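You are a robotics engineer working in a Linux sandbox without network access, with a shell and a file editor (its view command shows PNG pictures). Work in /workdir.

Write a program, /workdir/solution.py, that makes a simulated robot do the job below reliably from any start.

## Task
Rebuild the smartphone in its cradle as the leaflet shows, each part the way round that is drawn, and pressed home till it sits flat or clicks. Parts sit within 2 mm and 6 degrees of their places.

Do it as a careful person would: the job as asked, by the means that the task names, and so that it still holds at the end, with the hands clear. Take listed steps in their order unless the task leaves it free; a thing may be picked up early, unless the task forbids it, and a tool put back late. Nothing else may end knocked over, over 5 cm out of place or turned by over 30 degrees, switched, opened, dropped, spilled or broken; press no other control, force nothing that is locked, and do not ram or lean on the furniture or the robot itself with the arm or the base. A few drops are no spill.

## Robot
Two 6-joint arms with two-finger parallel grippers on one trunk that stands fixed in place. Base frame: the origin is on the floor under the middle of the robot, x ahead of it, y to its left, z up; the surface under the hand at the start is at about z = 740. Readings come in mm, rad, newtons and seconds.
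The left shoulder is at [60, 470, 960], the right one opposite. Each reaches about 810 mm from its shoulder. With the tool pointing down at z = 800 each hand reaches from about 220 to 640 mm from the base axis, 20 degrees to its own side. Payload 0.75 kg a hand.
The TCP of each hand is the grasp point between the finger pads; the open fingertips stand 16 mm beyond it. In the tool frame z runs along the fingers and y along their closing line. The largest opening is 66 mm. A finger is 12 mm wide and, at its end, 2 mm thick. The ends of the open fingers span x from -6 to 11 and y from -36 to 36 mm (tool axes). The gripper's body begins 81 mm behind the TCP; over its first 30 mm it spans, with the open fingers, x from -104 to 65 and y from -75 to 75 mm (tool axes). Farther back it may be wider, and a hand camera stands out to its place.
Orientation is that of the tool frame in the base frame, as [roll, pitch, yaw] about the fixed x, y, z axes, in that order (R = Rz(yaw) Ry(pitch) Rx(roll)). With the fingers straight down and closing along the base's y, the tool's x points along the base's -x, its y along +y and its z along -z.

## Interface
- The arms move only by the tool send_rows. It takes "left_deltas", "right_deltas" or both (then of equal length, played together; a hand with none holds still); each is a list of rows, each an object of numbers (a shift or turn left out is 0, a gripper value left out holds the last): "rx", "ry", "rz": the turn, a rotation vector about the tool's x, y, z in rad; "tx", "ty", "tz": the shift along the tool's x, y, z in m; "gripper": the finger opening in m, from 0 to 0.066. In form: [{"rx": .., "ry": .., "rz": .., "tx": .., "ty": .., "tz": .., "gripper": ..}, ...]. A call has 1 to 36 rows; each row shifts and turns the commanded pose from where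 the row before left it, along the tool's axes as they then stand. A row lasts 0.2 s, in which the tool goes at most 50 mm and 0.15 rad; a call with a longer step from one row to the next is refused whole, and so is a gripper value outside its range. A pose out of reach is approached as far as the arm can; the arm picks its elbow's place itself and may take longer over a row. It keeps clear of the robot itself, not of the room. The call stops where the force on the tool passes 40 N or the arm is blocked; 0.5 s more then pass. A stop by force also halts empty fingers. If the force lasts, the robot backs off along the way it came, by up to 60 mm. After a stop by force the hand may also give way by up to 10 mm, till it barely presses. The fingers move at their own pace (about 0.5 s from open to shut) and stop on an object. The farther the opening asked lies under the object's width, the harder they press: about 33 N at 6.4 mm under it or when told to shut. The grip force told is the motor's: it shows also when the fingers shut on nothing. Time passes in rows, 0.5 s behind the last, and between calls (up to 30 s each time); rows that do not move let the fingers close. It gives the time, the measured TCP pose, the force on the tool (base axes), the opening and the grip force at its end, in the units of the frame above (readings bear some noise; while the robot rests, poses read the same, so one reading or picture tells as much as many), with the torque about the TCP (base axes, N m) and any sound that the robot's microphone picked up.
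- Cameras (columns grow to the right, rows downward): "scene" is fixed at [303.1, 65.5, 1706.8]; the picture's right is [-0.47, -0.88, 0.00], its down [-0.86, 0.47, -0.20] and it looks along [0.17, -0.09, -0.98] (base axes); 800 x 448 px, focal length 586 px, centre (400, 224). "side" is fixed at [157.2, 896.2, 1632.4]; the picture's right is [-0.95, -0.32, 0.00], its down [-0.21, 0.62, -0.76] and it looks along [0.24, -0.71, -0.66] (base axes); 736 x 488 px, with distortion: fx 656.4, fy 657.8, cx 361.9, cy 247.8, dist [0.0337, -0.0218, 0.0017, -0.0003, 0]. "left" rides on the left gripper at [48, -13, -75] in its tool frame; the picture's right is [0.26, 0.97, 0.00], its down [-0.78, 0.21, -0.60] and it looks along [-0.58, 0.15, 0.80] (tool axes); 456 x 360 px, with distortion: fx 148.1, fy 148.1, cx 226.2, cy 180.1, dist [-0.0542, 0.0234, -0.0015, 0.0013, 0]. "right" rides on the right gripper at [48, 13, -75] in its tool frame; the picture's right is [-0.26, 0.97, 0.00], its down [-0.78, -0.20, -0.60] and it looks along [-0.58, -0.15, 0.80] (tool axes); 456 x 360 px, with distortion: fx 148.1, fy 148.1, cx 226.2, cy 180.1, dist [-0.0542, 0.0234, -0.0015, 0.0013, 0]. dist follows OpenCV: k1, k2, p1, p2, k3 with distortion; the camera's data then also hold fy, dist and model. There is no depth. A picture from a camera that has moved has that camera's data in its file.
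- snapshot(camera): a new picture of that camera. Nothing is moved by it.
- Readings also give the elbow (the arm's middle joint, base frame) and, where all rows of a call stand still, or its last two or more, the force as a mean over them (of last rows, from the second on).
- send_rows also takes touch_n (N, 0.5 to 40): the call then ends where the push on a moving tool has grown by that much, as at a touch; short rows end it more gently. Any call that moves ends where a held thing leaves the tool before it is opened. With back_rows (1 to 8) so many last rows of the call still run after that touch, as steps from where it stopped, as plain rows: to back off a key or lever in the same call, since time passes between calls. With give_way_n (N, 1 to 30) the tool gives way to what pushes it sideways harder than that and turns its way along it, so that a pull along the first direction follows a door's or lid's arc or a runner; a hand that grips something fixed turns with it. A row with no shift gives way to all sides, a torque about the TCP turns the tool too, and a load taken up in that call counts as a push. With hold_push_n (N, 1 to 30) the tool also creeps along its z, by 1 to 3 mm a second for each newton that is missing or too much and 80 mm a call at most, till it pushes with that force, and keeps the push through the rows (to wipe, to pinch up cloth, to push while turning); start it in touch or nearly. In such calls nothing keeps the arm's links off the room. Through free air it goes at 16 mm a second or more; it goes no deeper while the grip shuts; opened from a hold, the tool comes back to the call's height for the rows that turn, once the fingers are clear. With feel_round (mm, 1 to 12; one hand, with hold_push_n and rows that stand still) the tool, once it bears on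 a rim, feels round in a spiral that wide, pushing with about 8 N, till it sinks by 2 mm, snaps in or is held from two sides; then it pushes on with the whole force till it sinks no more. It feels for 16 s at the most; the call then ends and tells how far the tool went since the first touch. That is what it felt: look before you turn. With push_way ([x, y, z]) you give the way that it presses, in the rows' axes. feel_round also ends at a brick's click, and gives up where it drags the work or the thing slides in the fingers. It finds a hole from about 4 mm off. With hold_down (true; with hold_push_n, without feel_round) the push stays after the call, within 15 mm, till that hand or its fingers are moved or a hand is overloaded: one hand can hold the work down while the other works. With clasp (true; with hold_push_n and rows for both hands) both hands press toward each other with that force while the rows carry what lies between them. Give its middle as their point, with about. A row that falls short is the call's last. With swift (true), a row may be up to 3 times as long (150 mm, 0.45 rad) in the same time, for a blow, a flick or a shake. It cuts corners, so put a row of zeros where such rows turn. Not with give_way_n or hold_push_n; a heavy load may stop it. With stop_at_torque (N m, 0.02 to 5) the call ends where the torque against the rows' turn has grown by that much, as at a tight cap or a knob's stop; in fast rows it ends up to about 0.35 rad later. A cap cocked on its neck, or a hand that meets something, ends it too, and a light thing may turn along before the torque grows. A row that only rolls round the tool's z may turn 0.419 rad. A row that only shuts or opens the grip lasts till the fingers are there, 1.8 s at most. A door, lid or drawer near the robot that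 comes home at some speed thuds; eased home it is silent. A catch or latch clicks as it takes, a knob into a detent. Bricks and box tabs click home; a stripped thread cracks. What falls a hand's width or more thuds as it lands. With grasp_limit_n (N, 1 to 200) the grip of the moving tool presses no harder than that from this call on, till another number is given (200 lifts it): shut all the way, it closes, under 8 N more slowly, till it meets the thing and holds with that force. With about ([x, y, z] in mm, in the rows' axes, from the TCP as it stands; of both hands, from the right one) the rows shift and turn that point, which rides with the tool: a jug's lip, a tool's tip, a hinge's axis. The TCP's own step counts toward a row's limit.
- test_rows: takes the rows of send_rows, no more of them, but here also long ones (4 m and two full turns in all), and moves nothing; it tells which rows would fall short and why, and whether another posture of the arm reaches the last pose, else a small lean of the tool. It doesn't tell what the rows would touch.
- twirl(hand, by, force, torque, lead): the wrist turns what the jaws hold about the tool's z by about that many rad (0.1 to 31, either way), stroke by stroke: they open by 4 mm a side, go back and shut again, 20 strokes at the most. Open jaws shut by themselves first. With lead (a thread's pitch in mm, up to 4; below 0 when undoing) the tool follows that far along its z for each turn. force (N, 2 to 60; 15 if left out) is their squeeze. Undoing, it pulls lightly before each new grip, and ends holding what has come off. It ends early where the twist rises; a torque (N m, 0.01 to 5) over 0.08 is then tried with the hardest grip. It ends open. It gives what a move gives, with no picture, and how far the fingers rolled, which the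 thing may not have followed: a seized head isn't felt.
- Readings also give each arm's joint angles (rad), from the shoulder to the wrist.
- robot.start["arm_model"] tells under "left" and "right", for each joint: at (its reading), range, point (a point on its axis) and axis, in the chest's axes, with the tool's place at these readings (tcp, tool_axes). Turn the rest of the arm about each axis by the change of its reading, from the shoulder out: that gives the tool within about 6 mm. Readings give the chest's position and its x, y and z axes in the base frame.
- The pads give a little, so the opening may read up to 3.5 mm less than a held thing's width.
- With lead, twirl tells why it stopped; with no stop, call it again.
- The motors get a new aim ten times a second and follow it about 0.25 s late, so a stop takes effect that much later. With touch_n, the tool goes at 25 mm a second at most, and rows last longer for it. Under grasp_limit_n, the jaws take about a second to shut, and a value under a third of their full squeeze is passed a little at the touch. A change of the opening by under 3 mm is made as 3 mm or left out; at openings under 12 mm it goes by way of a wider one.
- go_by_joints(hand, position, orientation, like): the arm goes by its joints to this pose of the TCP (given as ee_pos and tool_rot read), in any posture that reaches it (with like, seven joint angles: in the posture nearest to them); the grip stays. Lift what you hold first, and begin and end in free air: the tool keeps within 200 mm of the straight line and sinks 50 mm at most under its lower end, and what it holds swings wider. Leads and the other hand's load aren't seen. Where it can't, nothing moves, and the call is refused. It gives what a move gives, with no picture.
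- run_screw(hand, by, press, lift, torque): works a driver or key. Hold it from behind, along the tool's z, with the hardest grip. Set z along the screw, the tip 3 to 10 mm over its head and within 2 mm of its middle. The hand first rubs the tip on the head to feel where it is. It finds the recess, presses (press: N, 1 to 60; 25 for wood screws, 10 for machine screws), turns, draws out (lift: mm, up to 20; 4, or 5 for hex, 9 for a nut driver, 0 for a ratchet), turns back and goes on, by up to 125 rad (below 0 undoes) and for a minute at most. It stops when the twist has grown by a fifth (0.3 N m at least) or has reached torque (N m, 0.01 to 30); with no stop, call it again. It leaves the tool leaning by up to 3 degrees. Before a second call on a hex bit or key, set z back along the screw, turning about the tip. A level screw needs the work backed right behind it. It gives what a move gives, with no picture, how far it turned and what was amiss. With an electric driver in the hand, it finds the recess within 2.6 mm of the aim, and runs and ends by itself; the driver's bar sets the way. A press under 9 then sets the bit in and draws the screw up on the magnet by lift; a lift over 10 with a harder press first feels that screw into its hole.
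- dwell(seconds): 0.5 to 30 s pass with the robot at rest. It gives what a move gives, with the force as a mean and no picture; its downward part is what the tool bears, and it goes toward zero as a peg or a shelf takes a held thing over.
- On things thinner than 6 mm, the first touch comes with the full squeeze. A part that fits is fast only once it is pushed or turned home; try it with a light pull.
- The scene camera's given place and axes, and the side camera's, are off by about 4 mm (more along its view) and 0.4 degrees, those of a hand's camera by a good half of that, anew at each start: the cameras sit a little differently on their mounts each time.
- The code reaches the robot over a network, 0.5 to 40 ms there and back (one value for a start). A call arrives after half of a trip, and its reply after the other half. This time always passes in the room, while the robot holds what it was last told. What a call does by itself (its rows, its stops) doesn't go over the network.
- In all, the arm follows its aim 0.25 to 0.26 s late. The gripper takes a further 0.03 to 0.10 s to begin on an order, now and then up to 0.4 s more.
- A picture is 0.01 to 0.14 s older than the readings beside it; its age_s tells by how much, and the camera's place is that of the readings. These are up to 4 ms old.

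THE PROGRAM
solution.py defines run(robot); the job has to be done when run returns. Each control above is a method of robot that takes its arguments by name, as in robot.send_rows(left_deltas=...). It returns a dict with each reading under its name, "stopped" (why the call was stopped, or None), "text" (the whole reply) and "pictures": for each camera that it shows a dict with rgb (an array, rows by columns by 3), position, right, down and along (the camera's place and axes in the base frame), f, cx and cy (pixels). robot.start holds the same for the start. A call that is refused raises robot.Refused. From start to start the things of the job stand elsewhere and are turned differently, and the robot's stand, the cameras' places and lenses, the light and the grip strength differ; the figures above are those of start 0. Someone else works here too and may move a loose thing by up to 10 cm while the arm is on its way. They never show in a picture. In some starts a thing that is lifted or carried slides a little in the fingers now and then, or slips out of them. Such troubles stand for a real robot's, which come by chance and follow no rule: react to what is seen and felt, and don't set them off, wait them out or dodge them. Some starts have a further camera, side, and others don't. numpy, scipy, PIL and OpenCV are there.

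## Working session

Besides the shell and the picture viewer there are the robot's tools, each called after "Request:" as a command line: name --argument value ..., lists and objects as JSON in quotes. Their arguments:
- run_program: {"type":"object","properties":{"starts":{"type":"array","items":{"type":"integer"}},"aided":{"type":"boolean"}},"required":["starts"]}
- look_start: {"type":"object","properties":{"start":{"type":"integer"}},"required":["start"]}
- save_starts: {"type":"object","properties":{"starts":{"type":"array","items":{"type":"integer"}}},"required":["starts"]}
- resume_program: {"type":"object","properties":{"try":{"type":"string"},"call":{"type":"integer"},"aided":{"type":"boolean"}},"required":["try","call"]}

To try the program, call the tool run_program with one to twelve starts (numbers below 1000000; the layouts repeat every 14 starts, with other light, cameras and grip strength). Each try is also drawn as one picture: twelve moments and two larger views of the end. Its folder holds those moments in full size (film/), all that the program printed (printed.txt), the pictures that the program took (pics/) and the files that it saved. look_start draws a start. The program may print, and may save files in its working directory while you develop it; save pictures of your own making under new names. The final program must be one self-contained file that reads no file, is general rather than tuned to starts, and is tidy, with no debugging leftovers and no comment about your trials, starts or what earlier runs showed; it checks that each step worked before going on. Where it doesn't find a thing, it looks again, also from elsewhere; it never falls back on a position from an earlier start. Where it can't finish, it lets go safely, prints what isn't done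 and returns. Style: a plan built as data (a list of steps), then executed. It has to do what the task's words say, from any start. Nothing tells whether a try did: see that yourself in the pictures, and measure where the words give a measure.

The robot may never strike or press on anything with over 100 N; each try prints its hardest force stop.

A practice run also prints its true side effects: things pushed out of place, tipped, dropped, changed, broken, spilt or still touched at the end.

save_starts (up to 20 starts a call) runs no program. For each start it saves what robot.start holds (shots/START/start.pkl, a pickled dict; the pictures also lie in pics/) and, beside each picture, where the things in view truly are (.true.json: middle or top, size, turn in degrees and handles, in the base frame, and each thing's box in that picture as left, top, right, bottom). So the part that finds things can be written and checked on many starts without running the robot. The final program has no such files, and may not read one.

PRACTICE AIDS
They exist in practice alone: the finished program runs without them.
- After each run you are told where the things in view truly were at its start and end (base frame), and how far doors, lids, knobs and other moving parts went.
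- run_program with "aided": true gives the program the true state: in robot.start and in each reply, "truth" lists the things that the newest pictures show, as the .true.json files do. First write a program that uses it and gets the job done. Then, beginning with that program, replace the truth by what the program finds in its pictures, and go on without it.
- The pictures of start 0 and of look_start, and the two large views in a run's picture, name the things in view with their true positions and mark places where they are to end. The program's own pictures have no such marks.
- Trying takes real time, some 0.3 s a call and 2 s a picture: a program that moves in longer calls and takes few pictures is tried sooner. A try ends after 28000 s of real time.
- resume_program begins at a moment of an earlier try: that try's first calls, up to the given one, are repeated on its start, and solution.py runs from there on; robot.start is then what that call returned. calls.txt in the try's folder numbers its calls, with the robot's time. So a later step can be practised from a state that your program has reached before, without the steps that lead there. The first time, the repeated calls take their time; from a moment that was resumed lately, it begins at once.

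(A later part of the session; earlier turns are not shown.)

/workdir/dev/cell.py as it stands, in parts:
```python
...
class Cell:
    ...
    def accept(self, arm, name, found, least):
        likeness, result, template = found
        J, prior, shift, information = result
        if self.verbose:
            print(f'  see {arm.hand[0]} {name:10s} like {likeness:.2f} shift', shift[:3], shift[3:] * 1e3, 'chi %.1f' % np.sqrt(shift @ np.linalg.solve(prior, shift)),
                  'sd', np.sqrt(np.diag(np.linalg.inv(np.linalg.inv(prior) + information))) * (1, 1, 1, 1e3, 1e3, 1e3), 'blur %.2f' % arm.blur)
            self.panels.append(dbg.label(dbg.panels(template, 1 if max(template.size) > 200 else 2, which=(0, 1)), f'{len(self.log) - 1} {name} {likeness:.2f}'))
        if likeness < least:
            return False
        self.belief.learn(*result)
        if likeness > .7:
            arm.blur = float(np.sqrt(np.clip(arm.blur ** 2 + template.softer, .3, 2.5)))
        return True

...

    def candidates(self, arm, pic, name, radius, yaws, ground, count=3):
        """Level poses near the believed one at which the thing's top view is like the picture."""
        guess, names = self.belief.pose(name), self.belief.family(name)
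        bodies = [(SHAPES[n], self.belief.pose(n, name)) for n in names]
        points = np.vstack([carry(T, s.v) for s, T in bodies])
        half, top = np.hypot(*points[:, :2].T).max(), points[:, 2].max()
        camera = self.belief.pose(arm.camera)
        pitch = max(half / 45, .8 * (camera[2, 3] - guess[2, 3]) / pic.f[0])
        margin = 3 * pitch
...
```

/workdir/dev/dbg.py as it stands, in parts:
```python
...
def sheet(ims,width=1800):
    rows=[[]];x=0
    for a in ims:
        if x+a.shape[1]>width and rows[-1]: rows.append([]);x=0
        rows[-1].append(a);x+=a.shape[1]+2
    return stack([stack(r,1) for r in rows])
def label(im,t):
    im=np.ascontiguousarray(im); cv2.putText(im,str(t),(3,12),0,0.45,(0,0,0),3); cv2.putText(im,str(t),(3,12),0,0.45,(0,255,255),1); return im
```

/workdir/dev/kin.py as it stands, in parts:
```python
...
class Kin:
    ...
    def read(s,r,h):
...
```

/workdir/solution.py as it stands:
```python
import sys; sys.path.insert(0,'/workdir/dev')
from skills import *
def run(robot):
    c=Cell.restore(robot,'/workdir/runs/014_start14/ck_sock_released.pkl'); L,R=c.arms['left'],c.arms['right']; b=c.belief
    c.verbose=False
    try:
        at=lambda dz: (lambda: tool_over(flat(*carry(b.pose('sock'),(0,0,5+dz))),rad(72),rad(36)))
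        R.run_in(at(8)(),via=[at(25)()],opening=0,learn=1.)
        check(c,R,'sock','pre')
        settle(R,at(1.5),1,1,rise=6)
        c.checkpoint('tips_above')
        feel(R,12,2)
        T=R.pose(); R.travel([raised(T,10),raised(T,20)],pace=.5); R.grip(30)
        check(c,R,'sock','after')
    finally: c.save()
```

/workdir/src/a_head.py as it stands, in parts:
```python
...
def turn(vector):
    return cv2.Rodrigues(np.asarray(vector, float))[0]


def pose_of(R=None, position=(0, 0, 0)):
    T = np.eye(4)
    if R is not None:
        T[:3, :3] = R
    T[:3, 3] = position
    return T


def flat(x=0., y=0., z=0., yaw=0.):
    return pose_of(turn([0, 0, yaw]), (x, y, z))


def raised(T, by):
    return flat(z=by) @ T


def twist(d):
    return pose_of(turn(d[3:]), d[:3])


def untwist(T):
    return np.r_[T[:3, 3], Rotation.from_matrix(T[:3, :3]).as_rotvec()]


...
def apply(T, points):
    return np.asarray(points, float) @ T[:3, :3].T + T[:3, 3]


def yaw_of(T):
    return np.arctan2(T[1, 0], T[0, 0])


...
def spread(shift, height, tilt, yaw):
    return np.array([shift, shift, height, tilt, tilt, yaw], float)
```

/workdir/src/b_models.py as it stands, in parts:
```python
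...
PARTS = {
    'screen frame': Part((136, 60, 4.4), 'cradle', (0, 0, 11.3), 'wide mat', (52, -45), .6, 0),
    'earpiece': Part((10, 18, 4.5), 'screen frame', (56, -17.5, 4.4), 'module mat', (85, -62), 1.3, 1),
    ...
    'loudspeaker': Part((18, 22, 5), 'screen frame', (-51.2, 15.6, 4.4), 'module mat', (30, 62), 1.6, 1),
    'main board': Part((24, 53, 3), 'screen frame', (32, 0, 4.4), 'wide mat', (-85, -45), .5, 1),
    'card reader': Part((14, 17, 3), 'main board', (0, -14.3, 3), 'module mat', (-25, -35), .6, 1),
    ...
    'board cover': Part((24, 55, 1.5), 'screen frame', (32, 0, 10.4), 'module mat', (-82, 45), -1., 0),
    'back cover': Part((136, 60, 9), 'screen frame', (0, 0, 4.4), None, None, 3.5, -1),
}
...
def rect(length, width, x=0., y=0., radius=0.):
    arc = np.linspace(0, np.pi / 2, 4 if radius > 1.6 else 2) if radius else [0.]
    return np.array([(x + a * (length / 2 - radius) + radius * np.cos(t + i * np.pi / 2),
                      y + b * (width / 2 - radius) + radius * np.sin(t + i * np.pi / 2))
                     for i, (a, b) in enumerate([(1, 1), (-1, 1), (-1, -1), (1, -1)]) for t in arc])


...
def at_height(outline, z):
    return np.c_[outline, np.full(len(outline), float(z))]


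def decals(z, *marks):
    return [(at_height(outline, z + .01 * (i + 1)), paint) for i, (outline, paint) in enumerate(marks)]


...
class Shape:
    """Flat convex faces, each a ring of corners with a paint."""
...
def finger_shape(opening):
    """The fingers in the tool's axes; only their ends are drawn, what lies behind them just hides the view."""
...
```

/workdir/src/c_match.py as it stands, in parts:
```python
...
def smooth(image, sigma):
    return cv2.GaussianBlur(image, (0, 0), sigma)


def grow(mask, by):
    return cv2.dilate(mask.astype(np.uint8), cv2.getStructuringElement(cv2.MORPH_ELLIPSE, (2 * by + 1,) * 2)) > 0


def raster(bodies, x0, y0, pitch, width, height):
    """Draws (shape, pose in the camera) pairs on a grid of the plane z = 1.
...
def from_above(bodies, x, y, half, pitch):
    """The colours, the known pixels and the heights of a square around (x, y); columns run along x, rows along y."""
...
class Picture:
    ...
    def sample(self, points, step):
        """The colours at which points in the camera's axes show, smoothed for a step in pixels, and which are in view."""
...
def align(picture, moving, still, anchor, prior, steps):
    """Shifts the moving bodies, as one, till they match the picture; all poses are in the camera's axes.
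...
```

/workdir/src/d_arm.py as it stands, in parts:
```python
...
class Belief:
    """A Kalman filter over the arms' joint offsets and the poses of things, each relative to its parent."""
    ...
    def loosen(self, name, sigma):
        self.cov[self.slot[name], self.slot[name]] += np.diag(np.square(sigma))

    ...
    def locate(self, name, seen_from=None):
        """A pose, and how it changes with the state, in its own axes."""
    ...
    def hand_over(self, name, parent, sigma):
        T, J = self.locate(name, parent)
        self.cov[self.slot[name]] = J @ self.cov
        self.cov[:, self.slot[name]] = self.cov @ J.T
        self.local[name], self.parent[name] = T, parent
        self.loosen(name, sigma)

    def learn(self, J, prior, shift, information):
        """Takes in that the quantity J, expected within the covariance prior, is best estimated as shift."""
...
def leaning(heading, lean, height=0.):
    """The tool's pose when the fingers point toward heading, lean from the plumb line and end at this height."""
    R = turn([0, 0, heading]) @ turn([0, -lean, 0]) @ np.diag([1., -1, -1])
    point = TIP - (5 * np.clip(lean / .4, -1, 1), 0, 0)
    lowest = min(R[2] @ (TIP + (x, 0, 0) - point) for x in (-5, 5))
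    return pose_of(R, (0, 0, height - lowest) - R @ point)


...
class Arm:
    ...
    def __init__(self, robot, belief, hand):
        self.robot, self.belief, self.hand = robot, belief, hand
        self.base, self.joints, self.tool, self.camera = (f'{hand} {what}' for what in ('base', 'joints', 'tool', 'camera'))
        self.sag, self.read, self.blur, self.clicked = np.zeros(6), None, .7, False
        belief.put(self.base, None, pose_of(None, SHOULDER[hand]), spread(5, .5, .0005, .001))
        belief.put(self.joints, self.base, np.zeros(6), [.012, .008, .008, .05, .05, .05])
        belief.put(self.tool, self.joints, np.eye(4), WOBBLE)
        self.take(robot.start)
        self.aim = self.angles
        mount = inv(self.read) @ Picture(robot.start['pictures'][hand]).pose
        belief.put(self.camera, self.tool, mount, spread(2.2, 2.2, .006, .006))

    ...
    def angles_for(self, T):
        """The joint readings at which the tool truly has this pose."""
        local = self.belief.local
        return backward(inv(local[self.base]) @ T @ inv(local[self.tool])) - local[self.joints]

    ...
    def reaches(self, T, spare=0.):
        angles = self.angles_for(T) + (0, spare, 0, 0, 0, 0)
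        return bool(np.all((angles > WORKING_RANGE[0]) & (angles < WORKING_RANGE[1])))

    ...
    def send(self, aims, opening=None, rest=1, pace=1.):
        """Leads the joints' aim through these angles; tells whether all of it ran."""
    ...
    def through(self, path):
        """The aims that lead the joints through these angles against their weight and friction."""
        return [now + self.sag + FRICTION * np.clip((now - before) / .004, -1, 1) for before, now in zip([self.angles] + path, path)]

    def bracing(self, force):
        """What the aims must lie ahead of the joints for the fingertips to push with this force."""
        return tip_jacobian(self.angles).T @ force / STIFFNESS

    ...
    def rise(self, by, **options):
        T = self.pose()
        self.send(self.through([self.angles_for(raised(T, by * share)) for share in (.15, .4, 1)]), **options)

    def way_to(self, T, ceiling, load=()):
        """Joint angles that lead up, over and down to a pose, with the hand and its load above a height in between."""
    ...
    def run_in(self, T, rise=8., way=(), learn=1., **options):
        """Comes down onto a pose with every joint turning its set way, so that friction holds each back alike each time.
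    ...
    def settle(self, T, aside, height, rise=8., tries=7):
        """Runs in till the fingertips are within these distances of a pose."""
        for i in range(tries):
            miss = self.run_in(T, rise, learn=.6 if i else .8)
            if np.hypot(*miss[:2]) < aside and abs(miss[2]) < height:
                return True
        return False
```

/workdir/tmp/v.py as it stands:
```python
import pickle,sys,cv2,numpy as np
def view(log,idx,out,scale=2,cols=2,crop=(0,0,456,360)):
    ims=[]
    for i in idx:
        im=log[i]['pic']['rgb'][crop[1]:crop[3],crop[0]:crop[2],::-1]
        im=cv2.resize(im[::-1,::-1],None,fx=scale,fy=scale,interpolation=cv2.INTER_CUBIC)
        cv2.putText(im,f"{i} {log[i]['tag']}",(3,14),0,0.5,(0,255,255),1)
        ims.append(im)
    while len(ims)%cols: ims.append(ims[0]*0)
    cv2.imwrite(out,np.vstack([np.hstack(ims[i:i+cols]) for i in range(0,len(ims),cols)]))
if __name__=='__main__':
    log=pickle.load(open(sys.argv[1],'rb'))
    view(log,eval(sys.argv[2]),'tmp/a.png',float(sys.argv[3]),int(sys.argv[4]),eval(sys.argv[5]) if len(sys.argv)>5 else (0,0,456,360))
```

```bash
cd /workdir/src; cat > e_sight.py <<'E'
# ------------------------------------------------------------------------------------------------ sight

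class Sight:
    """Measures and finds things in the pictures of the hand cameras."""

    def __init__(self, robot, belief):
        self.robot, self.belief = robot, belief

    def bodies(self, names, seen_from=None):
        return [(SHAPES[name], self.belief.pose(name, seen_from)) for name in names]

    def others(self, but):
        return [name for name in self.belief.local if name in SHAPES and name not in but]

    def fingers(self, arm):
        return finger_shape(arm.opening), self.belief.pose(arm.tool, arm.camera)

    def picture(self, arm):
        taken = self.robot.snapshot(camera=arm.hand)['pictures'][arm.hand]
        log_picture(self, arm, taken)  #D
        return Picture(taken, arm.blur)

    def match(self, arm, picture, name, alone=False):
        """Fits a thing, with all that lies on it, to a picture."""
        T, J = self.belief.locate(name, arm.camera)
        prior = J @ self.belief.cov @ J.T + np.diag(np.square(spread(.06, .1, .001, .001)))
        names = [] if name == arm.tool else [name] if alone else self.belief.family(name)
        still = self.bodies(self.others(names), arm.camera) + [(TABLE, self.belief.pose(None, arm.camera))]
        moving, still = (self.bodies(names, arm.camera), still + [self.fingers(arm)]) if names else ([self.fingers(arm)], still)
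        size = np.abs(moving[0][0].corners[:, :2]).max()
        doubt = np.sqrt(np.diag(prior) @ np.square([1, 1, .3, .3 * size, .3 * size, size])) * picture.focal[0] / np.linalg.norm(T[:3, 3])
        steps = (3, 1.7, 1, 1) if doubt > 2.5 else (1.7, 1, 1) if doubt > 1 else (1, 1)
        shift, information, template = align(picture, moving, still, T, prior, steps)
        return template, (J, prior, shift, information)

    def accept(self, arm, name, template, finding):
        likeness, support = template.likeness(), template.support()
        log_match(arm, name, template, finding, likeness, support)  #D
        if likeness < .55 or support < .3:
            return False
        self.belief.learn(*finding)
        if likeness > .7:
            arm.blur = float(np.sqrt(np.clip(arm.blur ** 2 + template.softer, .3, 2.5)))
        return True

    def see(self, arm, picture, name, alone=False):
        """Tells whether a thing shows where it is believed to be, and takes in its exact pose if so."""
        return self.accept(arm, name, *self.match(arm, picture, name, alone))

    def relief(self, x, y, half, pitch, but):
        """A function that gives the height of the known things under points, for a square around (x, y)."""
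        bodies = [(TABLE, np.eye(4))] + self.bodies(self.others(but))
        heights = from_above(bodies, x, y, half, pitch)[2]

        def height_under(points):
            cells = np.clip(np.round((np.asarray(points)[..., :2] - (x, y)) / pitch).astype(int) + len(heights) // 2, 0, len(heights) - 1)
            return heights[cells[..., 1], cells[..., 0]]
        return height_under

    def candidates(self, arm, picture, name, centre, radius, yaws, ground, count):
        """Level poses around centre at which the thing's top view is most like the picture."""
        bodies = self.bodies(self.belief.family(name), name)
        corners = np.vstack([apply(T, shape.corners) for shape, T in bodies])
        camera, plane = self.belief.pose(arm.camera), centre[2] + .6 * corners[:, 2].max()
        half = np.hypot(*corners[:, :2].T).max()
        pitch = max(half / 45, .8 * (camera[2, 3] - plane) / picture.focal[0])
        half += 4.5 * pitch
        surround = rect(*(np.ptp(corners[:, :2], axis=0) + 6 * pitch))
        bodies.append((Shape(decals(corners[:, 2].min() - .1, (surround, ground))), np.eye(4)))
        steps = np.arange(-int((radius + half) / pitch), int((radius + half) / pitch) + 1) * pitch
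        x, y = np.meshgrid(steps + centre[0], steps + centre[1])
        points = apply(inv(camera), np.c_[x.ravel(), y.ravel(), np.full(x.size, plane)])
        colours, inside = picture.sample(points, 1)
        hidden = grow(raster([self.fingers(arm)], -2, -2, .02, 200, 200)[0] > 0, 2)
        cells = np.clip(np.round((points[:, :2] / np.maximum(points[:, 2:], 1) + 2) / .02), 0, 199).astype(int)
        inside = inside & ~hidden[cells[:, 1], cells[:, 0]]

        def structure(colours, known):
            known = known[..., None].astype(np.float32)
            near, far = (smooth(colours * known, sigma) / (smooth(known, sigma)[..., None] + 1e-3) for sigma in (.9, 4))
            return (near - far) * known * np.float32([1, 2, 2])

        image, found = structure(colours.reshape(*x.shape, 3), inside.reshape(x.shape)), []
        for yaw in yaws:
            colours, known, _ = from_above([(shape, flat(yaw=yaw) @ T) for shape, T in bodies], 0, 0, half, pitch)
            pattern = structure(colours, known > .99)
            own, power = (pattern * pattern).sum(), cv2.matchTemplate((image * image).sum(2), known, cv2.TM_CCORR)
            score = cv2.matchTemplate(image, pattern, cv2.TM_CCORR) / np.sqrt(own * (np.maximum(power, 0) + .05 * own))
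            for _ in range(count):
                _, best, _, at = cv2.minMaxLoc(score)
                found.append((best, *(centre[:2] + (np.array(at) - len(score) // 2) * pitch), yaw))
                cv2.circle(score, at, 6, -1, -1)
        kept = []
        for _, x, y, yaw in sorted(found, reverse=True):
            if all(np.hypot(x - a, y - b) > 5 * pitch or np.cos(yaw - c) < .9 for a, b, c in kept):
                kept.append((x, y, yaw))
        return [flat(x, y, centre[2], yaw) for x, y, yaw in kept[:count]]

    def search(self, arm, picture, name, centre, radius, yaws, sigma):
        """Looks for a thing around a point; takes in the best match, or else leaves the belief as it is."""
        belief, loose = self.belief, name in PARTS
        before = dict(belief.local), dict(belief.parent), belief.cov.copy()
        poses = self.candidates(arm, picture, name, np.array(centre, float), radius, yaws, 'mat' if loose else 'table', 4)
        if loose:
            poses = self.resting(arm, name, poses, centre, radius)
        results = []
        for pose in poses:
            belief.put(name, None, pose, sigma)
            template, finding = self.match(arm, picture, name)
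            results.append((template.likeness() + template.support(), pose, template, finding))
            note('   candidate', name, pose[:3, 3], np.degrees(yaw_of(pose)).round(), '%.2f %.2f' % (template.likeness(), template.support()), level=2)  #D
            if results[-1][0] > 1.4:
                break
        if results:
            _, pose, template, finding = max(results, key=lambda result: result[0])
            belief.put(name, None, pose, sigma)
            if template.support() > .42 and self.accept(arm, name, template, finding):
                return True
        belief.local, belief.parent, belief.cov = before
        return False

    def resting(self, arm, name, poses, centre, radius):
        """Moves poses along the line of sight onto what lies under them, and leaves out those that other parts take up."""
        (length, width, height), eye = PARTS[name].size, self.belief.pose(arm.camera)[:3, 3]
        height_under = self.relief(*centre[:2], radius + 100, 2, self.belief.family(name))
        kept = []
        for pose in poses:
            z = np.median(height_under(apply(pose, at_height(np.vstack([rect(length * s, width * s) for s in (.1, .3, .5)]), 0))))
            x, y, _ = eye + (pose[:3, 3] - eye) * (eye[2] - z - .6 * height) / (eye[2] - pose[2, 3] - .6 * height)
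            taken = [other for other in self.others([name, 'screen frame', 'main board']) if other in PARTS
                     and np.hypot(*(self.belief.pose(other)[:2, 3] - (x, y))) < 7]
            if z > TABLE_Z - 5 and not taken:
                kept.append(flat(x, y, z, yaw_of(pose)))
        return kept
E
cat > f_job.py <<'E'
# ------------------------------------------------------------------------------------------------ the job

LEANS = np.radians([36, 28, 20, 10])
CEILING = 790.
PARKING = {hand: flat(370, 340 * side, 900) @ leaning(0, .35) for hand, side in SIDE.items()}
FINGER_POINTS = np.array([(x + k * grown_x, y + k * grown_y, 16.6 - k * 31.6)
                          for k in (0, .05, .1, .16, .23, .3, .4, .6, 1)
                          for x, grown_x in ((-1.5, -8), (3.5, 0), (8.4, 7.4)) for y, grown_y in ((.1, 2.7), (1.5, 11.45))])

# pose: the tool in the part's axes.  across: how wide the part is between the fingers.
Grip = namedtuple('Grip', 'pose across cost')
# goal: where the part is set down on the way, or None if it goes to its seat, with this tilt.
Leg = namedtuple('Leg', 'cost arm grip goal tilt')


class Unfinished(Exception):
    pass


def seat_of(name):
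    return flat(*PARTS[name].seat)


def outline_of(name):
    length, width, _ = PARTS[name].size
    return at_height(rect(length, width), 0)


def grips_for(name, lowest_bite=-np.inf):
    (length, width, _), bite = PARTS[name].size, max(PARTS[name].bite, lowest_bite)
    for quarter, (rank, lean) in product(range(4), enumerate(LEANS)):
        across = length if quarter % 2 else width
        if across <= 60:
            yield Grip(leaning(quarter * np.pi / 2, lean, bite), across, [.5, 0, 1, 4][rank])


def entry(name, side, tilt):
    """The part's pose from its seat as it enters: the corner toward the arm goes first, a little inside its place."""
    (length, width, _), rim = PARTS[name].size, PARTS[name].rim
    corner = np.array([-length / 2, side * width / 2, 0])
    pitch, roll = np.maximum(tilt, abs(rim) * 1.1 / np.array([length, width]))
    R = turn([-side * roll, -pitch, 0])
    return pose_of(R, corner - R @ corner - rim * 1.3 * np.sign(corner))


def intrusion(T, opening, height_under):
    """How deep the fingers or the hand would reach into things at this pose."""
    points = np.vstack([(FINGER_POINTS + (0, opening / 2, 0)) * (1, side, 1) for side in (-1, 1)])
    points, hand = apply(T, points), apply(T, HAND_OUTLINE[:-2])
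    return max((height_under(points) - points[:, 2]).max(), TABLE_Z + 26 - hand[:, 2].min(), 0)


class Job:
    def __init__(self, robot):
        self.robot, self.belief = robot, Belief()
        self.arms = [Arm(robot, self.belief, hand) for hand in SIDE]
        self.sight = Sight(robot, self.belief)
        self.seated, self.out = [], None

    # ---------------------------------------------------------------- getting about

    def held_by(self, arm):
        return [name for name in PARTS if self.belief.parent.get(name) == arm.tool]

    def park(self, arm):
        arm.send(arm.through(arm.way_to(PARKING[arm.hand], CEILING + 20)))
        self.out = None

    def go(self, arm, T, **options):
        """Brings a hand over the work to a pose, once the other one is out of the way."""
        for other in self.arms:
            if other is not arm and self.out in (other.hand, 'both'):
                self.park(other)
        self.out = arm.hand
        load = [apply(self.belief.local[name], outline_of(name)) for name in self.held_by(arm)]
        far = np.hypot(*(apply(T, TIP) - arm.tip())[:2]) > 25 or np.abs(arm.angles_for(T) - arm.angles).max() > .3
        arm.run_in(T, way=arm.way_to(raised(T, 8), CEILING, load) if far else [], **options)

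    def look_from(self, arm, x, y, z):
        views = [flat(x, y, z) @ leaning(heading * SIDE[arm.hand], lean) for lean in (.6, .4) for heading in (0, -.3, -1.2, .5)]
        self.go(arm, next((T for T in views if arm.reaches(T)), views[0]), opening=66)
        return self.sight.picture(arm)

    # ---------------------------------------------------------------- finding things

    def survey(self):
        """Measures the fingers in the hand cameras, and finds the cradle, the mats and the back cover."""
        left, right = self.arms
        for arm in self.arms:
            picture = Picture(self.robot.start['pictures'][arm.hand])
            picture.image[..., 1:] = 0
            self.belief.learn(*self.sight.match(arm, picture, arm.tool)[1])
        self.out = 'both'
        self.belief.put('cradle', None, flat(540, 20, TABLE_Z + 6), spread(30, .1, .0005, .1))
        self.find_fixture(left, 'cradle', 540, 20)
        self.find_fixture(left, 'wide mat', 500, 220)
        self.belief.put('back cover', None, flat(500, 230, TABLE_Z), spread(50, 5, .1, 1))
        self.find('back cover')
        self.find_fixture(right, 'module mat', 500, -180)

    def find_fixture(self, arm, name, x, y):
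        sigma = spread(10, .2, .001, .1)
        if name in MATS:
            self.belief.put(name, None, flat(x, y, TABLE_Z + MAT_HEIGHT), sigma)
            for part in PARTS:
                if PARTS[part].mat == name:
                    self.belief.put(part, name, flat(*PARTS[part].stand, STAND_HEIGHT), spread(.5, .15, .004, .01))
        for dx, dy in ((-25, 0), (-60, 50), (-60, -50), (-100, 0)):
            picture = self.look_from(arm, x + dx, y + dy + 40 * SIDE[arm.hand] * (name == 'cradle'), 870)
            if self.sight.search(arm, picture, name, (x, y, TABLE_Z + 6), 140, np.radians(np.arange(-32, 33, 4)), sigma):
                self.sight.see(arm, picture, name)
                self.sight.see(arm, picture, arm.tool)
                return
        raise Unfinished(f'the {name} was not found')

    def find(self, name):
        """Looks for a part around where it was last believed to be, then further and further off."""
        large = max(PARTS[name].size) > 50
        (x, y), z, step = self.belief.pose(name)[:2, 3], *((870, 150) if large else (805, 80))
        places = {(np.clip(x + i * step, 400, 560), np.clip(y + j * step, -380, 420)) for i, j in product(range(-1, 2), range(-2, 3))}
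        for px, py in sorted(places, key=lambda place: np.hypot(place[0] - x, place[1] - y)):
            arm = self.arms[int(py < 0)]
            picture = self.look_from(arm, px - 15, py, z)
            self.take_bearings(arm, picture, name)
            yaws = np.radians(np.arange(0, 360, 8 if large else 15))
            if self.sight.search(arm, picture, name, (px, py, TABLE_Z + 4), 1.3 * step, yaws, spread(4, 2.5, .05, .15)):
                return
        raise Unfinished(f'the {name} was not found')

    def take_bearings(self, arm, picture, but=None):
        """Measures the nearest of the large things, which tells where the camera is."""
        known = [name for name in ('cradle', *MATS) if name in self.belief.local]
        self.sight.see(arm, picture, min(known, key=lambda name: np.linalg.norm(self.belief.pose(name)[:3, 3] - arm.tip())))

    def check(self, arm, name):
        """Takes a picture and measures a part in it, and what it lies on or goes onto."""
        picture = self.sight.picture(arm)
        self.take_bearings(arm, picture)
        for host in ('screen frame', 'main board'):
            if host in self.seated and np.linalg.norm(self.belief.pose(host)[:3, 3] - arm.tip()) < 110:
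                self.sight.see(arm, picture, host)
        seen = self.sight.see(arm, picture, name)
        note('   OFFSET', name, self.offset(name) * (1, 1, 1, 1e3, 1e3, 1e3), level=1 if np.abs(self.offset(name)).max() < 10 else 3)  #D
        return seen

    def offset(self, name):
        return untwist(inv(seat_of(name)) @ self.belief.pose(name, PARTS[name].host))

    # ---------------------------------------------------------------- choosing how to carry

    def ways_in(self, name, grips):
        """For each arm and grip, the least tilt at which it can bring the part to its seat."""
        seat = self.belief.pose(PARTS[name].host) @ seat_of(name)
        height_under = self.sight.relief(*seat[:2, 3], 70, .5, self.belief.family(name))
        for arm, grip in product(self.arms, grips):
            across_x = abs(grip.pose[0, 1]) > .7
            for degrees in range(0, 27, 2):
                tilt = np.radians([degrees, 0] if across_x else [0, degrees])
                T = seat @ entry(name, SIDE[arm.hand], tilt) @ grip.pose
                if arm.reaches(T) and arm.reaches(raised(T, 40)):
                    crowding = intrusion(T, grip.across + 1, height_under)
                    yield Leg(grip.cost + .5 * degrees + 2 * crowding + 3 * (not arm.reaches(T, .06)), arm, grip, None, tilt)
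                    break

    def next_leg(self, name):
        """The best way to take a part to its seat, or else to a free spot from which another grip can take it on."""
        here, family = self.belief.pose(name), self.belief.family(name)
        height_under = self.sight.relief(*here[:2, 3], 70, .5, family)
        on_stand = self.belief.parent[name] == PARTS[name].mat is not None

        def pick_cost(arm, grip):
            T = here @ grip.pose
            reached = arm.reaches(T, .015) and arm.reaches(raised(T, 40))
            return 2 * intrusion(T, min(grip.across + 4, 66), height_under) if reached else np.inf

        grips = list(grips_for(name, -np.inf if on_stand else .3))
        legs = [leg._replace(cost=leg.cost + pick_cost(leg.arm, leg.grip)) for leg in self.ways_in(name, grips)]
        direct = min(legs, key=lambda leg: leg.cost, default=Leg(np.inf, *[None] * 4))
        onward = sorted(self.ways_in(name, list(grips_for(name, .3))), key=lambda leg: leg.cost)
        picks = [(grip.cost + pick_cost(arm, grip), arm, grip) for arm, grip in product(self.arms, grips)]
        picks = sorted((pick for pick in picks if pick[0] < np.inf), key=lambda pick: pick[0])
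        for second in onward[:4]:
            for spot in self.free_spots(name) if second.cost + 6 < direct.cost else ():
                if second.arm.reaches(spot @ second.grip.pose, .1):
                    for cost, arm, grip in picks[:6]:
                        if cost + second.cost + 6 < direct.cost and arm.reaches(spot @ grip.pose, .05):
                            return Leg(cost, arm, grip, spot, None)
        if direct.cost == np.inf:
            raise Unfinished(f'the {name} is out of reach')
        return direct

    def free_spots(self, name):
        """Poses on the table or a mat, between the arms, with room for the part and the fingers."""
        length, width, _ = PARTS[name].size
        height_under = self.sight.relief(430, 0, 260, 2, self.belief.family(name))
        grid = np.array([(x, y, 0) for x, y in product(np.linspace(-.5, .5, 25), repeat=2)])
        room = grid * (length + (16 if length > 60 else 36), width + 36, 0)
        places = product(range(380, 481, 20), range(-140, 141, 20), np.radians([0, -30, 30, -60, 60, -90, 90]))
        for x, y, yaw in sorted(places, key=lambda p: np.hypot(p[0] - 410, p[1]) + 60 * abs(p[2])):
            heights = height_under(apply(flat(x, y, 0, yaw), room))
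            if np.ptp(heights) < 1.5 and heights.mean() < TABLE_Z + MAT_HEIGHT + 2:
                yield flat(x, y, heights.mean(), yaw)

    # ---------------------------------------------------------------- carrying

    def pick(self, arm, name, grip):
        """Takes a part; tells whether it is in the hand."""
        belief, height = self.belief, PARTS[name].size[2]
        planned = belief.pose(name)
        height_under = self.sight.relief(*planned[:2, 3], 70, .5, belief.family(name))
        openings = np.minimum(grip.across + np.array([12, 8, 4]), 66)
        opening = min(openings, key=lambda o: intrusion(planned @ grip.pose, o + 2, height_under).round())
        self.go(arm, raised(planned @ grip.pose, height + 22), opening=min(grip.across + 30, 66))
        if not self.check(arm, name):
            self.find(name)
            return False
        arm.settle(raised(belief.pose(name) @ grip.pose, height + 4), 1.5, 1.5, tries=3)
        if not self.check(arm, name):
            return False
        arm.grip(opening, rest=0)
        T = belief.pose(name) @ grip.pose
        arm.settle(raised(T, height + 3), 1., 1.5, tries=3)
        if not arm.settle(T, 1., .6, rise=height + 3):
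            note('   unsettled pick')  #D
        arm.grip(0, rest=3)
        note('   shut', apply(T, TIP) - arm.tip(), 'width', arm.opening, 'of', grip.across)  #D
        if not -3.5 < arm.opening - grip.across < 1.5:
            arm.grip(opening)
            arm.rise(25)
            belief.loosen(name, spread(3, 1, .05, .2))
            return False
        belief.hand_over(name, arm.tool, spread(.7, .4, .02, .02))
        arm.rise(25, pace=.5)
        return True

    def let_go(self, arm, name, onto):
        self.belief.hand_over(name, onto, spread(.5, .5, .03, .02))
        arm.grip(arm.opening + 5)
        arm.rise(14, pace=.5)

    def set_down(self, arm, name, spot):
        def goal():
            return spot @ inv(self.belief.local[name])

        self.go(arm, raised(goal(), 12))
        self.check(arm, name)
        arm.run_in(raised(goal(), 4))
        arm.run_in(raised(goal(), -2), learn=0)
        self.let_go(arm, name, None)
        x, y, _ = self.belief.local[name][:3, 3]
        self.belief.put(name, None, flat(x, y, spot[2, 3], yaw_of(self.belief.local[name])), spread(2, .3, .003, .06))
        self.check(arm, name)

    def insert(self, arm, name, tilt):
        """Lowers a part corner first into its place, draws it up against the rim, and lets it go."""
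        part, side = PARTS[name], SIDE[arm.hand]

        def goal():
            return self.belief.pose(part.host) @ seat_of(name) @ entry(name, side, tilt) @ inv(self.belief.local[name])

        self.go(arm, raised(goal(), 16))
        self.belief.loosen(name, spread(.5, .3, .02, .02))
        self.check(arm, name)
        arm.settle(raised(goal(), 8), 1., 1.5, tries=3)
        self.check(arm, name)
        arm.settle(raised(goal(), 4), .6, 1., rise=6, tries=4)
        arm.run_in(raised(goal(), -2), learn=0)
        note('   down', self.offset(name) * (1, 1, 1, 1e3, 1e3, 1e3), 'corner', self.corner(name, side))  #D
        if part.rim:
            way = part.rim * self.belief.pose(part.host)[:3, :3] @ (-1, side, 0)
            path = [arm.angles_for(pose_of(None, way * by) @ raised(arm.pose(), -2)) for by in (1, 2.5)]
            arm.send([aim + share * arm.bracing(1.5 * way - (0, 0, 1.5)) for aim, share in zip(arm.through(path), (.6, 1))], rest=2)
            note('   drag', self.offset(name) * (1, 1, 1, 1e3, 1e3, 1e3), 'corner', self.corner(name, side), 'F', arm.force)  #D
            arm.send([arm.angles + arm.sag], rest=0)
            note('   ease', self.offset(name) * (1, 1, 1, 1e3, 1e3, 1e3), 'corner', self.corner(name, side), 'F', arm.force)  #D
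        self.let_go(arm, name, part.host)
        self.belief.put(name, part.host, seat_of(name), spread(1, .7, .05, .04))
        self.check(arm, name)

    def corner(self, name, side):  #D
        c = np.array([-PARTS[name].size[0] / 2, side * PARTS[name].size[1] / 2, 0])  #D
        return apply(twist(self.offset(name)), c) - c  #D

    # ---------------------------------------------------------------- pressing

    def press(self, name):
        part, belief = PARTS[name], self.belief

        def touch(arm, lean):
            top = apply(belief.pose(name), (0, 0, part.size[2]))
            away = top - SHOULDER[arm.hand]
            return flat(*top) @ leaning(np.arctan2(away[1], away[0]) + .35 * SIDE[arm.hand], lean)

        arm, lean = min(product(self.arms, np.radians([30, 36, 42])),
                        key=lambda c: max(c[0].angles_for(touch(*c))[1], 1.02) + .1 * c[1] + .03 * (c[0].hand != self.out))
        self.go(arm, raised(touch(arm, lean), 8), opening=0)
        T = touch(arm, lean)
        arm.settle(raised(T, 2), 1., 1.2, rise=6, tries=4)
        arm.clicked = False
        for attempt in range(2):
            arm.run_in(raised(T, -1), rise=6, learn=0)
            touching, down = arm.aim, arm.bracing(np.array([0, 0, -1.]))
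            for force in (8, 14, 20, 27):
                arm.send([touching + force * down], rest=2)
                note(f'   push {force}', apply(T, TIP) - arm.tip(), 'F', arm.force, 'aim1 %.3f' % arm.aim[1], arm.clicked)  #D
                if arm.clicked:
                    break
            arm.send([touching], rest=0)
            if arm.clicked or attempt:
                break
            way = arm.read[:3, :3].T @ (0, 0, -1.)
            arm.call([{}] * 3, hold_push_n=10, feel_round=2, push_way=way.tolist())
            note('   rubbed', apply(T, TIP) - arm.tip(), arm.clicked)  #D
            if arm.clicked:
                break
        arm.rise(14, pace=.5, opening=min(min(part.size[:2]) + 20, 66))
        if arm.clicked:
            belief.put(name, part.host, seat_of(name), spread(.2, .1, .002, .005))
        self.check(arm, name)
        return arm.clicked

    # ---------------------------------------------------------------- steps

    def fit(self, name):
        for _ in range(5):
            leg = self.next_leg(name)
            note('LEG', name, leg.arm.hand, 'cost %.1f' % leg.cost, 'heading %.0f' % np.degrees(yaw_of(leg.grip.pose)), 'lean %.0f' % np.degrees(np.arcsin(leg.grip.pose[2, 0])), 'tilt', None if leg.tilt is None else np.degrees(leg.tilt), None if leg.goal is None else untwist(leg.goal)[[0, 1, 2, 5]], level=0)  #D
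            if not self.pick(leg.arm, name, leg.grip):
                continue
            if leg.goal is not None:
                self.set_down(leg.arm, name, leg.goal)
                continue
            checkpoint(self, 'held ' + name)  #D
            self.insert(leg.arm, name, leg.tilt)
            checkpoint(self, 'placed ' + name)  #D
            done = name == 'screen frame' or self.press(name)
            note('PRESSED', name, done, level=0)  #D
            self.seated.append(name)
            return
        raise Unfinished(f'the {name} could not be fitted')

    def fit_row(self, *names):
        """Fits parts that lie side by side, the hardest to reach first, so that the hand never leans over a neighbour."""
        def distance(name):
            seat = self.belief.pose(PARTS[name].host) @ seat_of(name)
            return min(np.linalg.norm(seat[:3, 3] - shoulder) for shoulder in SHOULDER.values())

        for name in sorted(names, key=distance, reverse=True):
            if name not in self.seated:
                self.fit(name)
                checkpoint(self, 'done ' + name)  #D

    def withdraw(self):
        for arm in self.arms:
            if self.out in (arm.hand, 'both'):
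                self.park(arm)


PLAN = [
    (Job.survey,),
    (Job.fit_row, 'screen frame'),
    (Job.fit_row, 'earpiece', 'wide camera', 'main camera'),
    (Job.fit_row, 'vibration unit', 'charging socket', 'loudspeaker'),
    (Job.fit_row, 'main board'),
    (Job.fit_row, 'card reader', 'chip shield'),
    (Job.fit_row, 'battery'),
    (Job.fit_row, 'speaker cover', 'board cover'),
    (Job.fit_row, 'back cover'),
    (Job.withdraw,),
]


def run(robot):
    job = Job(robot)
    try:
        for action, *names in PLAN:
            action(job, *names)
    except (Unfinished, robot.Refused) as trouble:
        print('Not finished:', trouble)
E
cat > z_debug.py <<'E'
# ---- development harness
import traceback, io
LOG, PANELS, VERBOSE, TRACE = [], [], 1, open('trace.txt', 'w') if os.path.basename(os.getcwd()) not in ('workdir', 'src') else io.StringIO()
def note(*a, level=1):
    print(*a, file=TRACE, flush=True)
    if level <= VERBOSE: print(*a)
def log_picture(sight, arm, taken):
    b = sight.belief
    LOG.append(dict(tag=str(arm.time), cam=arm.hand, pic=taken, read=arm.reply, opening=arm.opening, blur=arm.blur, parents=dict(b.parent),
                    poses={n: b.pose(n, arm.camera) for n in b.local}, world=b.pose(arm.camera)))
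    note(f'  picture {len(LOG) - 1} t={arm.time}', level=2)
def panel(tpl, scale):
    if tpl.empty: return np.zeros((20, 60, 3), np.uint8)
    B = np.linalg.inv(RGB_TO_YCC).T; h, w = tpl.size
    x, y = np.meshgrid(tpl.low[0] + tpl.pitch * np.arange(w), tpl.low[1] + tpl.pitch * np.arange(h))
    raw = tpl.picture.sample(np.c_[x.ravel(), y.ravel(), np.ones(h * w)] * 100, 1)[0].reshape(h, w, 3) @ B
    mod = tpl.palette[tpl.label] @ B; mod[tpl.at] = tpl.model @ B
    return np.hstack([cv2.resize(np.clip(a, 0, 255).astype(np.uint8)[::-1, ::-1, ::-1], None, fx=scale, fy=scale, interpolation=cv2.INTER_CUBIC) for a in (raw, mod)])
def log_match(arm, name, tpl, finding, likeness, support):
    import dbg
    J, prior, shift, information = finding
    note(f'   see {arm.hand[0]} {name:15s} like {likeness:.2f} sup {support:.2f} shift', shift[:3], (shift[3:] * 1e3).round(), 'chi %.1f' % np.sqrt(shift @ np.linalg.solve(prior, shift)), 'blur %.2f' % arm.blur,
         level=1 if likeness < .6 or support < .35 else 2)
    if name in PARTS and (max(tpl.size) < 130 or name in ('back cover',) or likeness < .6) or likeness < .6:
        PANELS.append(dbg.label(panel(tpl, 1 if max(tpl.size) > 130 else 2), f'{len(LOG) - 1} {name[:6]} {likeness:.2f} {support:.2f}'))
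class Counted:
    def __init__(self, robot, count=0): self._robot, self.count, self.start, self.Refused, self.truth = robot, count, robot.start, robot.Refused, None
    def __getattr__(self, name):
        def call(**k):
            self.count += 1
            r = getattr(self._robot, name)(**k)
            if r.get('truth'): self.truth = r['truth']
            return r
        return call
def checkpoint(job, tag):
    robot = job.robot
    state = dict(belief=vars(job.belief), arms=[{k: v for k, v in vars(a).items() if k not in ('robot', 'belief')} for a in job.arms],
                 job={k: v for k, v in vars(job).items() if k not in ('robot', 'belief', 'arms', 'sight')}, count=robot.count)
    pickle.dump(state, open(f'ck_{robot.count}.pkl', 'wb'))
    told = ''
    for t in robot.truth or []:
        if t['name'].replace('flat ', '').startswith(tag.partition(' ')[2]): told = f"truth {t['centre']} yaw {t['yaw']} tilt {t['tilt']} {t['foot_top_z']}"
    note('CK', robot.count, tag, 't=%.0f' % max(a.time for a in job.arms), told, level=0 if not tag.startswith('held') else 1)
    if tag == STOP: raise KeyboardInterrupt
def restore(robot, path):
    state = pickle.load(open(path, 'rb'))
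    job = Job.__new__(Job); job.robot = Counted(robot, state['count']); job.belief = Belief(); vars(job.belief).update(state['belief']); vars(job).update(state['job'])
    job.arms = []
    for d in state['arms']:
        a = Arm.__new__(Arm); vars(a).update(d, robot=job.robot, belief=job.belief); job.arms.append(a)
    job.sight = Sight(job.robot, job.belief)
    return job
def experiment(job):
    for action, *names in PLAN:
        if action is Job.survey and 'cradle' in job.belief.local: continue
        action(job, *names)
        if action is Job.survey:
            for n in ('cradle', *MATS, 'back cover'): note(n, untwist(job.belief.pose(n)) * (1, 1, 1, 57.3, 57.3, 57.3), level=0)
            checkpoint(job, 'survey')
RESUME = STOP = None
def run(robot):
    import dbg
    t0 = time.process_time()
    job = restore(robot, RESUME) if RESUME else Job(Counted(robot))
    try: experiment(job)
    except KeyboardInterrupt: pass
    except Exception: note(traceback.format_exc()[-1200:], level=0)
    finally:
        pickle.dump(LOG, open('log.pkl', 'wb'))
        for i in range(0, len(PANELS), 40): cv2.imwrite(f'fits{i // 40}.png', dbg.sheet(PANELS[i:i + 40]))
        note('END calls', job.robot.count, 'pictures', len(LOG), 'cpu %.0f' % (time.process_time() - t0), level=0)
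E
cat > ../build.py <<'E'
"""python3 build.py [debug] [resume=runs/X/ck_N.pkl] [stop='done battery'] [exp=file] [v=1] [out=solution.py]"""
import sys,glob,re
args=dict(a.partition('=')[::2] for a in sys.argv[1:])
files=sorted(glob.glob('/workdir/src/[a-y]_*.py'))
text='\n\n'.join(open(f).read() for f in files)
if 'debug' in args:
    text+='\n\n'+open('/workdir/src/z_debug.py').read()
    if 'resume' in args: text+=f"\nRESUME={('/workdir/'+args['resume'])!r}\n"
    if 'stop' in args: text+=f"\nSTOP={args['stop']!r}\n"
    if 'v' in args: text+=f"\nVERBOSE={args['v']}\n"
    if 'exp' in args: text+='\n'+open(args['exp']).read()
else:
    text=''.join(l for l in text.splitlines(True) if not l.rstrip().endswith('#D'))
    text=re.sub(r'\n\n\n(?=    )','\n\n',text)
open(args.get('out','/workdir/solution.py'),'w').write(text)
compile(text,'solution','exec')
E
cd ..; python3 build.py debug "stop=done earpiece" && python3 -c "import solution"
```

```text
(no output)
```

Request:
run_program --starts '[14]' --aided true

```text
start 14: the program ran to its end; ended at 88 s after 37 calls; force stops 0; side effects: none; picture: runs/017_start14/film.png
truly, at the start (base frame, mm): screen frame middle [553.0, 212.0, 756.0], turned -92.0 degrees; earpiece middle [559.0, -226.0, 755.0], turned -86.0 degrees; loudspeaker middle [496.0, -106.0, 756.0], turned -86.0 degrees; vibration unit middle [504.0, -230.0, 756.0], turned -86.0 degrees; main board middle [416.0, 217.0, 755.0], turned -92.0 degrees; flat battery pack middle [420.0, 307.0, 756.0], turned -92.0 degrees; main camera middle [551.0, -102.0, 756.0], turned -86.0 degrees; wide camera middle [555.0, -164.0, 756.0], turned -86.0 degrees; charging socket block middle [500.0, -168.0, 756.0], turned -86.0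 degrees; chip shield middle [443.0, -137.0, 754.0], turned -86.0 degrees; card reader middle [447.0, -207.0, 754.0], turned -86.0 degrees; board cover middle [385.0, -131.0, 754.0], turned -86.0 degrees; speaker cover middle [391.0, -220.0, 754.0], turned -86.0 degrees; back cover middle [399.0, 62.0, 744.0], turned 5.0 degrees; module mat middle [470.0, -170.0, 746.0], turned -86.0 degrees; wide plug middle [355.0, -458.0, 744.0], turned -90.0 degrees
truly, at the end (base frame, mm): screen frame middle [553.0, 212.0, 756.0], turned -92.0 degrees; earpiece middle [559.0, -226.0, 755.0], turned -86.0 degrees; loudspeaker middle [496.0, -106.0, 756.0], turned -86.0 degrees; vibration unit middle [504.0, -230.0, 756.0], turned -86.0 degrees; main board middle [416.0, 217.0, 755.0], turned -92.0 degrees; flat battery pack middle [420.0, 307.0, 756.0], turned -92.0 degrees; main camera middle [551.0, -102.0, 756.0], turned -86.0 degrees; wide camera middle [555.0, -164.0, 756.0], turned -86.0 degrees; charging socket block middle [500.0, -168.0, 756.0], turned -86.0 degrees; chip shield middle [443.0, -137.0, 754.0], turned -86.0 degrees; card reader middle [447.0, -207.0, 754.0], turned -86.0 degrees; board cover middle [385.0, -131.0, 754.0], turned -86.0 degrees; speaker cover middle [391.0, -220.0, 754.0], turned -86.0 degrees; back cover middle [399.0, 62.0, 744.0], turned 5.0 degrees; module mat middle [470.0, -170.0, 746.0], turned -86.0 degrees; wide parts mat middle [503.0, 259.0, 746.0], turned -92.0 degrees
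Traceback (most recent call last):
  File "solution.py", line 1319, in run
    try: experiment(job)
         ~~~~~~~~~~^^^^^
  File "solution.py", line 1310, in experiment
    action(job, *names)
    ~~~~~~^^^^^^^^^^^^^
  File "solution.py", line 971, in survey
    self.find('back cover')
    ~~~~~~~~~^^^^^^^^^^^^^^
  File "solution.py", line 1001, in find
    raise Unfinished(f'the {name} was not found')
<run_path>.Unfinished: the back cover was not found

END calls 37 pictures 17 cpu 26
```

```bash
cd /workdir; cut -c1-170 runs/017_start14/trace.txt | head -70; python3 tmp/v.py runs/017_start14/log.pkl "[0,1,2,3,4,5,6,7,8]" 1 3
```

```text
   run t=16.4 miss [-0.84 -1.66  3.45] [-1.31 -8.   -3.89] F [-4.8  6.6  0.2] sag [-4. -6.  2.  7. -1. -4.] q [-0.88  0.73  1.16  0.57  0.93  1.98]
  picture 0 t=16.4
   candidate cradle [542.2   61.87 746.  ] 0.0 0.90 0.69
   see l cradle          like 0.90 sup 0.69 shift [ 1.96  0.28 -3.62] [58. 27. -3.] chi 2.1 blur 0.70
   see l cradle          like 0.93 sup 0.76 shift [-0.17 -0.16  0.4 ] [-1. -1. -0.] chi 1.4 blur 0.57
   see l left tool       like 0.90 sup 0.68 shift [-0.08  0.04 -0.02] [-0.  1. -0.] chi 1.0 blur 0.55
   run t=19.6 miss [1.44 1.1  0.67] [-2.64 -2.45  2.89] F [-3.7  3.8  0.8] sag [-0. -7.  2.  9. -3. -5.] q [-0.7   0.31  1.9   0.71  0.61  1.97]
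  picture 1 t=19.6
   candidate wide mat [510.53 269.16 746.  ] 0.0 0.87 0.77
   see l wide mat        like 0.87 sup 0.77 shift [-2.01 -1.19 -0.18] [-2. -4.  2.] chi 1.0 blur 0.55
   see l wide mat        like 0.86 sup 0.77 shift [-0.03 -0.    0.05] [ 0. -0.  0.] chi 0.4 blur 0.55
   see l left tool       like 0.94 sup 0.73 shift [-0.07  0.   -0.02] [ 0.  2. -1.] chi 1.3 blur 0.55
   run t=22.3 miss [ 0.55 -0.1   0.08] [ 5.01  0.56 -0.97] F [-4.7  4.4  1.5] sag [-1. -4. -3.  8.  2. -1.] q [-0.67  0.31  1.9   0.7   0.58  2.  ]
  picture 2 t=22.3
   see l wide mat        like 0.88 sup 0.74 shift [ 0.05 -0.5  -0.39] [-0.  0. -1.] chi 1.6 blur 0.57
   candidate back cover [572.21 389.01 744.48] 0.0 0.86 0.23
   candidate back cover [660.96  85.63 740.01] -88.0 0.61 0.14
   candidate back cover [511.93 142.95 740.01] 0.0 0.78 0.20
   candidate back cover [560.97 389.01 744.48] 0.0 0.85 0.23
   run t=26.2 miss [-0.71 -0.29  0.62] [ 1.6  -2.58 -2.62] F [-6.3  4.6  0.6] sag [-3. -7.  1. 14.  1. -4.] q [-0.58  0.45  1.67  0.58  0.63  2.19]
  picture 3 t=26.2
   see l wide mat        like 0.83 sup 0.68 shift [-0.48 -1.07  0.26] [0. 2. 0.] chi 1.2 blur 0.55
   candidate back cover [516.21 142.93 740.01] 0.0 0.80 0.21
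   candidate back cover [709.48 313.27 740.01] -176.0 0.50 0.09
   candidate back cover [709.48 311.64 740.01] 8.0 0.61 0.15
   candidate back cover [527.68 142.93 740.01] 0.0 0.83 0.23
   run t=30.7 miss [ 0.71  1.09 -1.5 ] [-4.15  8.01 14.95] F [-3.1  4.9  1.3] sag [ 2. -2. -4. -0.  3. -4.] q [-0.87  0.12  2.18  0.87  0.64  1.66]
  picture 4 t=30.7
   see l wide mat        like 0.88 sup 0.59 shift [ 1.09 -0.28  0.64] [-1. -3. -3.] chi 1.1 blur 0.55
   candidate back cover [513.48 142.98 740.01] 0.0 0.86 0.24
   candidate back cover [529.86 142.98 740.01] 0.0 0.86 0.23
   candidate back cover [492.19 142.98 740.01] 0.0 0.76 0.17
   candidate back cover [521.   388.04 745.98] 0.0 0.94 0.35
   run t=35.4 miss [ 0.8  -0.15  2.57] [  7.04 -10.25  -7.93] F [-5.2  3.2  0.9] sag [ -0.  -7.  -2.  24.   1. -17.] q [-0.3   0.14  2.17  0.54  0.35  2.4 ]
  picture 5 t=35.4
   see l wide mat        like 0.85 sup 0.75 shift [ 0.11  0.86 -0.93] [2. 5. 1.] chi 1.7 blur 0.55
   candidate back cover [570.92 481.3  740.01] 0.0 0.23 0.06
   candidate back cover [580.75 482.94 740.01] 0.0 0.22 0.06
   candidate back cover [461.17 392.85 740.01] 0.0 0.85 0.23
   candidate back cover [477.55 392.85 740.01] 0.0 0.85 0.25
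   run t=40.9 miss [-4.23 -1.49 -3.97] [ 3.34 14.53 -9.83] F [-3.   4.1  0.7] sag [-4. -6.  3.  9. -1. -4.] q [-0.91  0.63  1.34  0.64  0.92  1.92]
  picture 6 t=40.9
   see l cradle          like 0.93 sup 0.80 shift [-0.69 -0.48  0.39] [-0.  4.  0.] chi 1.4 blur 0.55
   candidate back cover [656.1   81.73 746.02] -88.0 0.45 0.16
   candidate back cover [656.1   70.57 746.02] -88.0 0.37 0.14
   candidate back cover [621.58 140.31 740.01] 0.0 0.69 0.15
   candidate back cover [656.1   83.33 746.02] 88.0 0.30 0.11
   run t=46.1 miss [2.63 2.97 4.94] [  2.62 -13.96  10.81] F [-6.3  0.9  1. ] sag [ -1. -13.   0.  36.  -0. -33.] q [-0.26  0.29  1.94  0.37  0.41  2.62]
  picture 7 t=46.1
   see l wide mat        like 0.85 sup 0.77 shift [-0.56  0.45 -0.73] [1. 2. 1.] chi 1.3 blur 0.55
   candidate back cover [601.24 250.87 745.91] 88.0 0.37 0.07
   candidate back cover [460.56 392.91 740.01] 0.0 0.85 0.21
   candidate back cover [506.43 391.27 740.01] 0.0 0.86 0.23
   candidate back cover [476.94 392.91 740.01] 0.0 0.86 0.22
   run t=51.7 miss [-4.56 -3.38 -4.75] [ -3.56  21.19 -24.14] F [-5.7  6.9  0. ] sag [ -2. -14.  10.   7. -12.  -2.] q [-0.83  0.77  1.08  0.57  0.98  2.07]
  picture 8 t=51.7
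   see l cradle          like 0.93 sup 0.78 shift [-0.51  0.2   0.41] [1. 4. 1.] chi 1.1 blur 0.58
   candidate back cover [660.3  -16.89 740.01] -88.0 0.53 0.12
   candidate back cover [660.3   82.99 740.01] 88.0 0.65 0.19
   candidate back cover [660.3   71.53 740.01] 88.0 0.65 0.19
   candidate back cover [660.3  125.56 740.01] 88.0 0.46 0.12
   run t=56.2 miss [ 0.89  0.8  -1.45] [3.63 4.19 9.17] F [-3.3  5.7  0.7] sag [ 0. -8.  3.  2. -4. -2.] q [-1.09  0.46  1.65  0.72  0.91  1.67]
  picture 9 t=56.2
   see l cradle          like 0.93 sup 0.79 shift [ 0.09 -0.11  0.58] [ 1. -1.  1.] chi 0.9 blur 0.55
   candidate back cover [523.31 141.99 740.01] 0.0 0.80 0.17
   candidate back cover [534.77 141.99 740.01] 0.0 0.79 0.18
   candidate back cover [485.64 143.63 740.01] 0.0 0.85 0.23
   candidate back cover [546.23 141.99 740.01] 0.0 0.86 0.26
   run t=61.7 miss [1.85 3.33 1.35] [13.51 -4.33  3.63] F [-4.1  2.1  0.4] sag [  4.  -8.  -1.  20.   7. -10.] q [-0.43 -0.13  2.51  0.83  0.35  2.  ]
  picture 10 t=61.7
```

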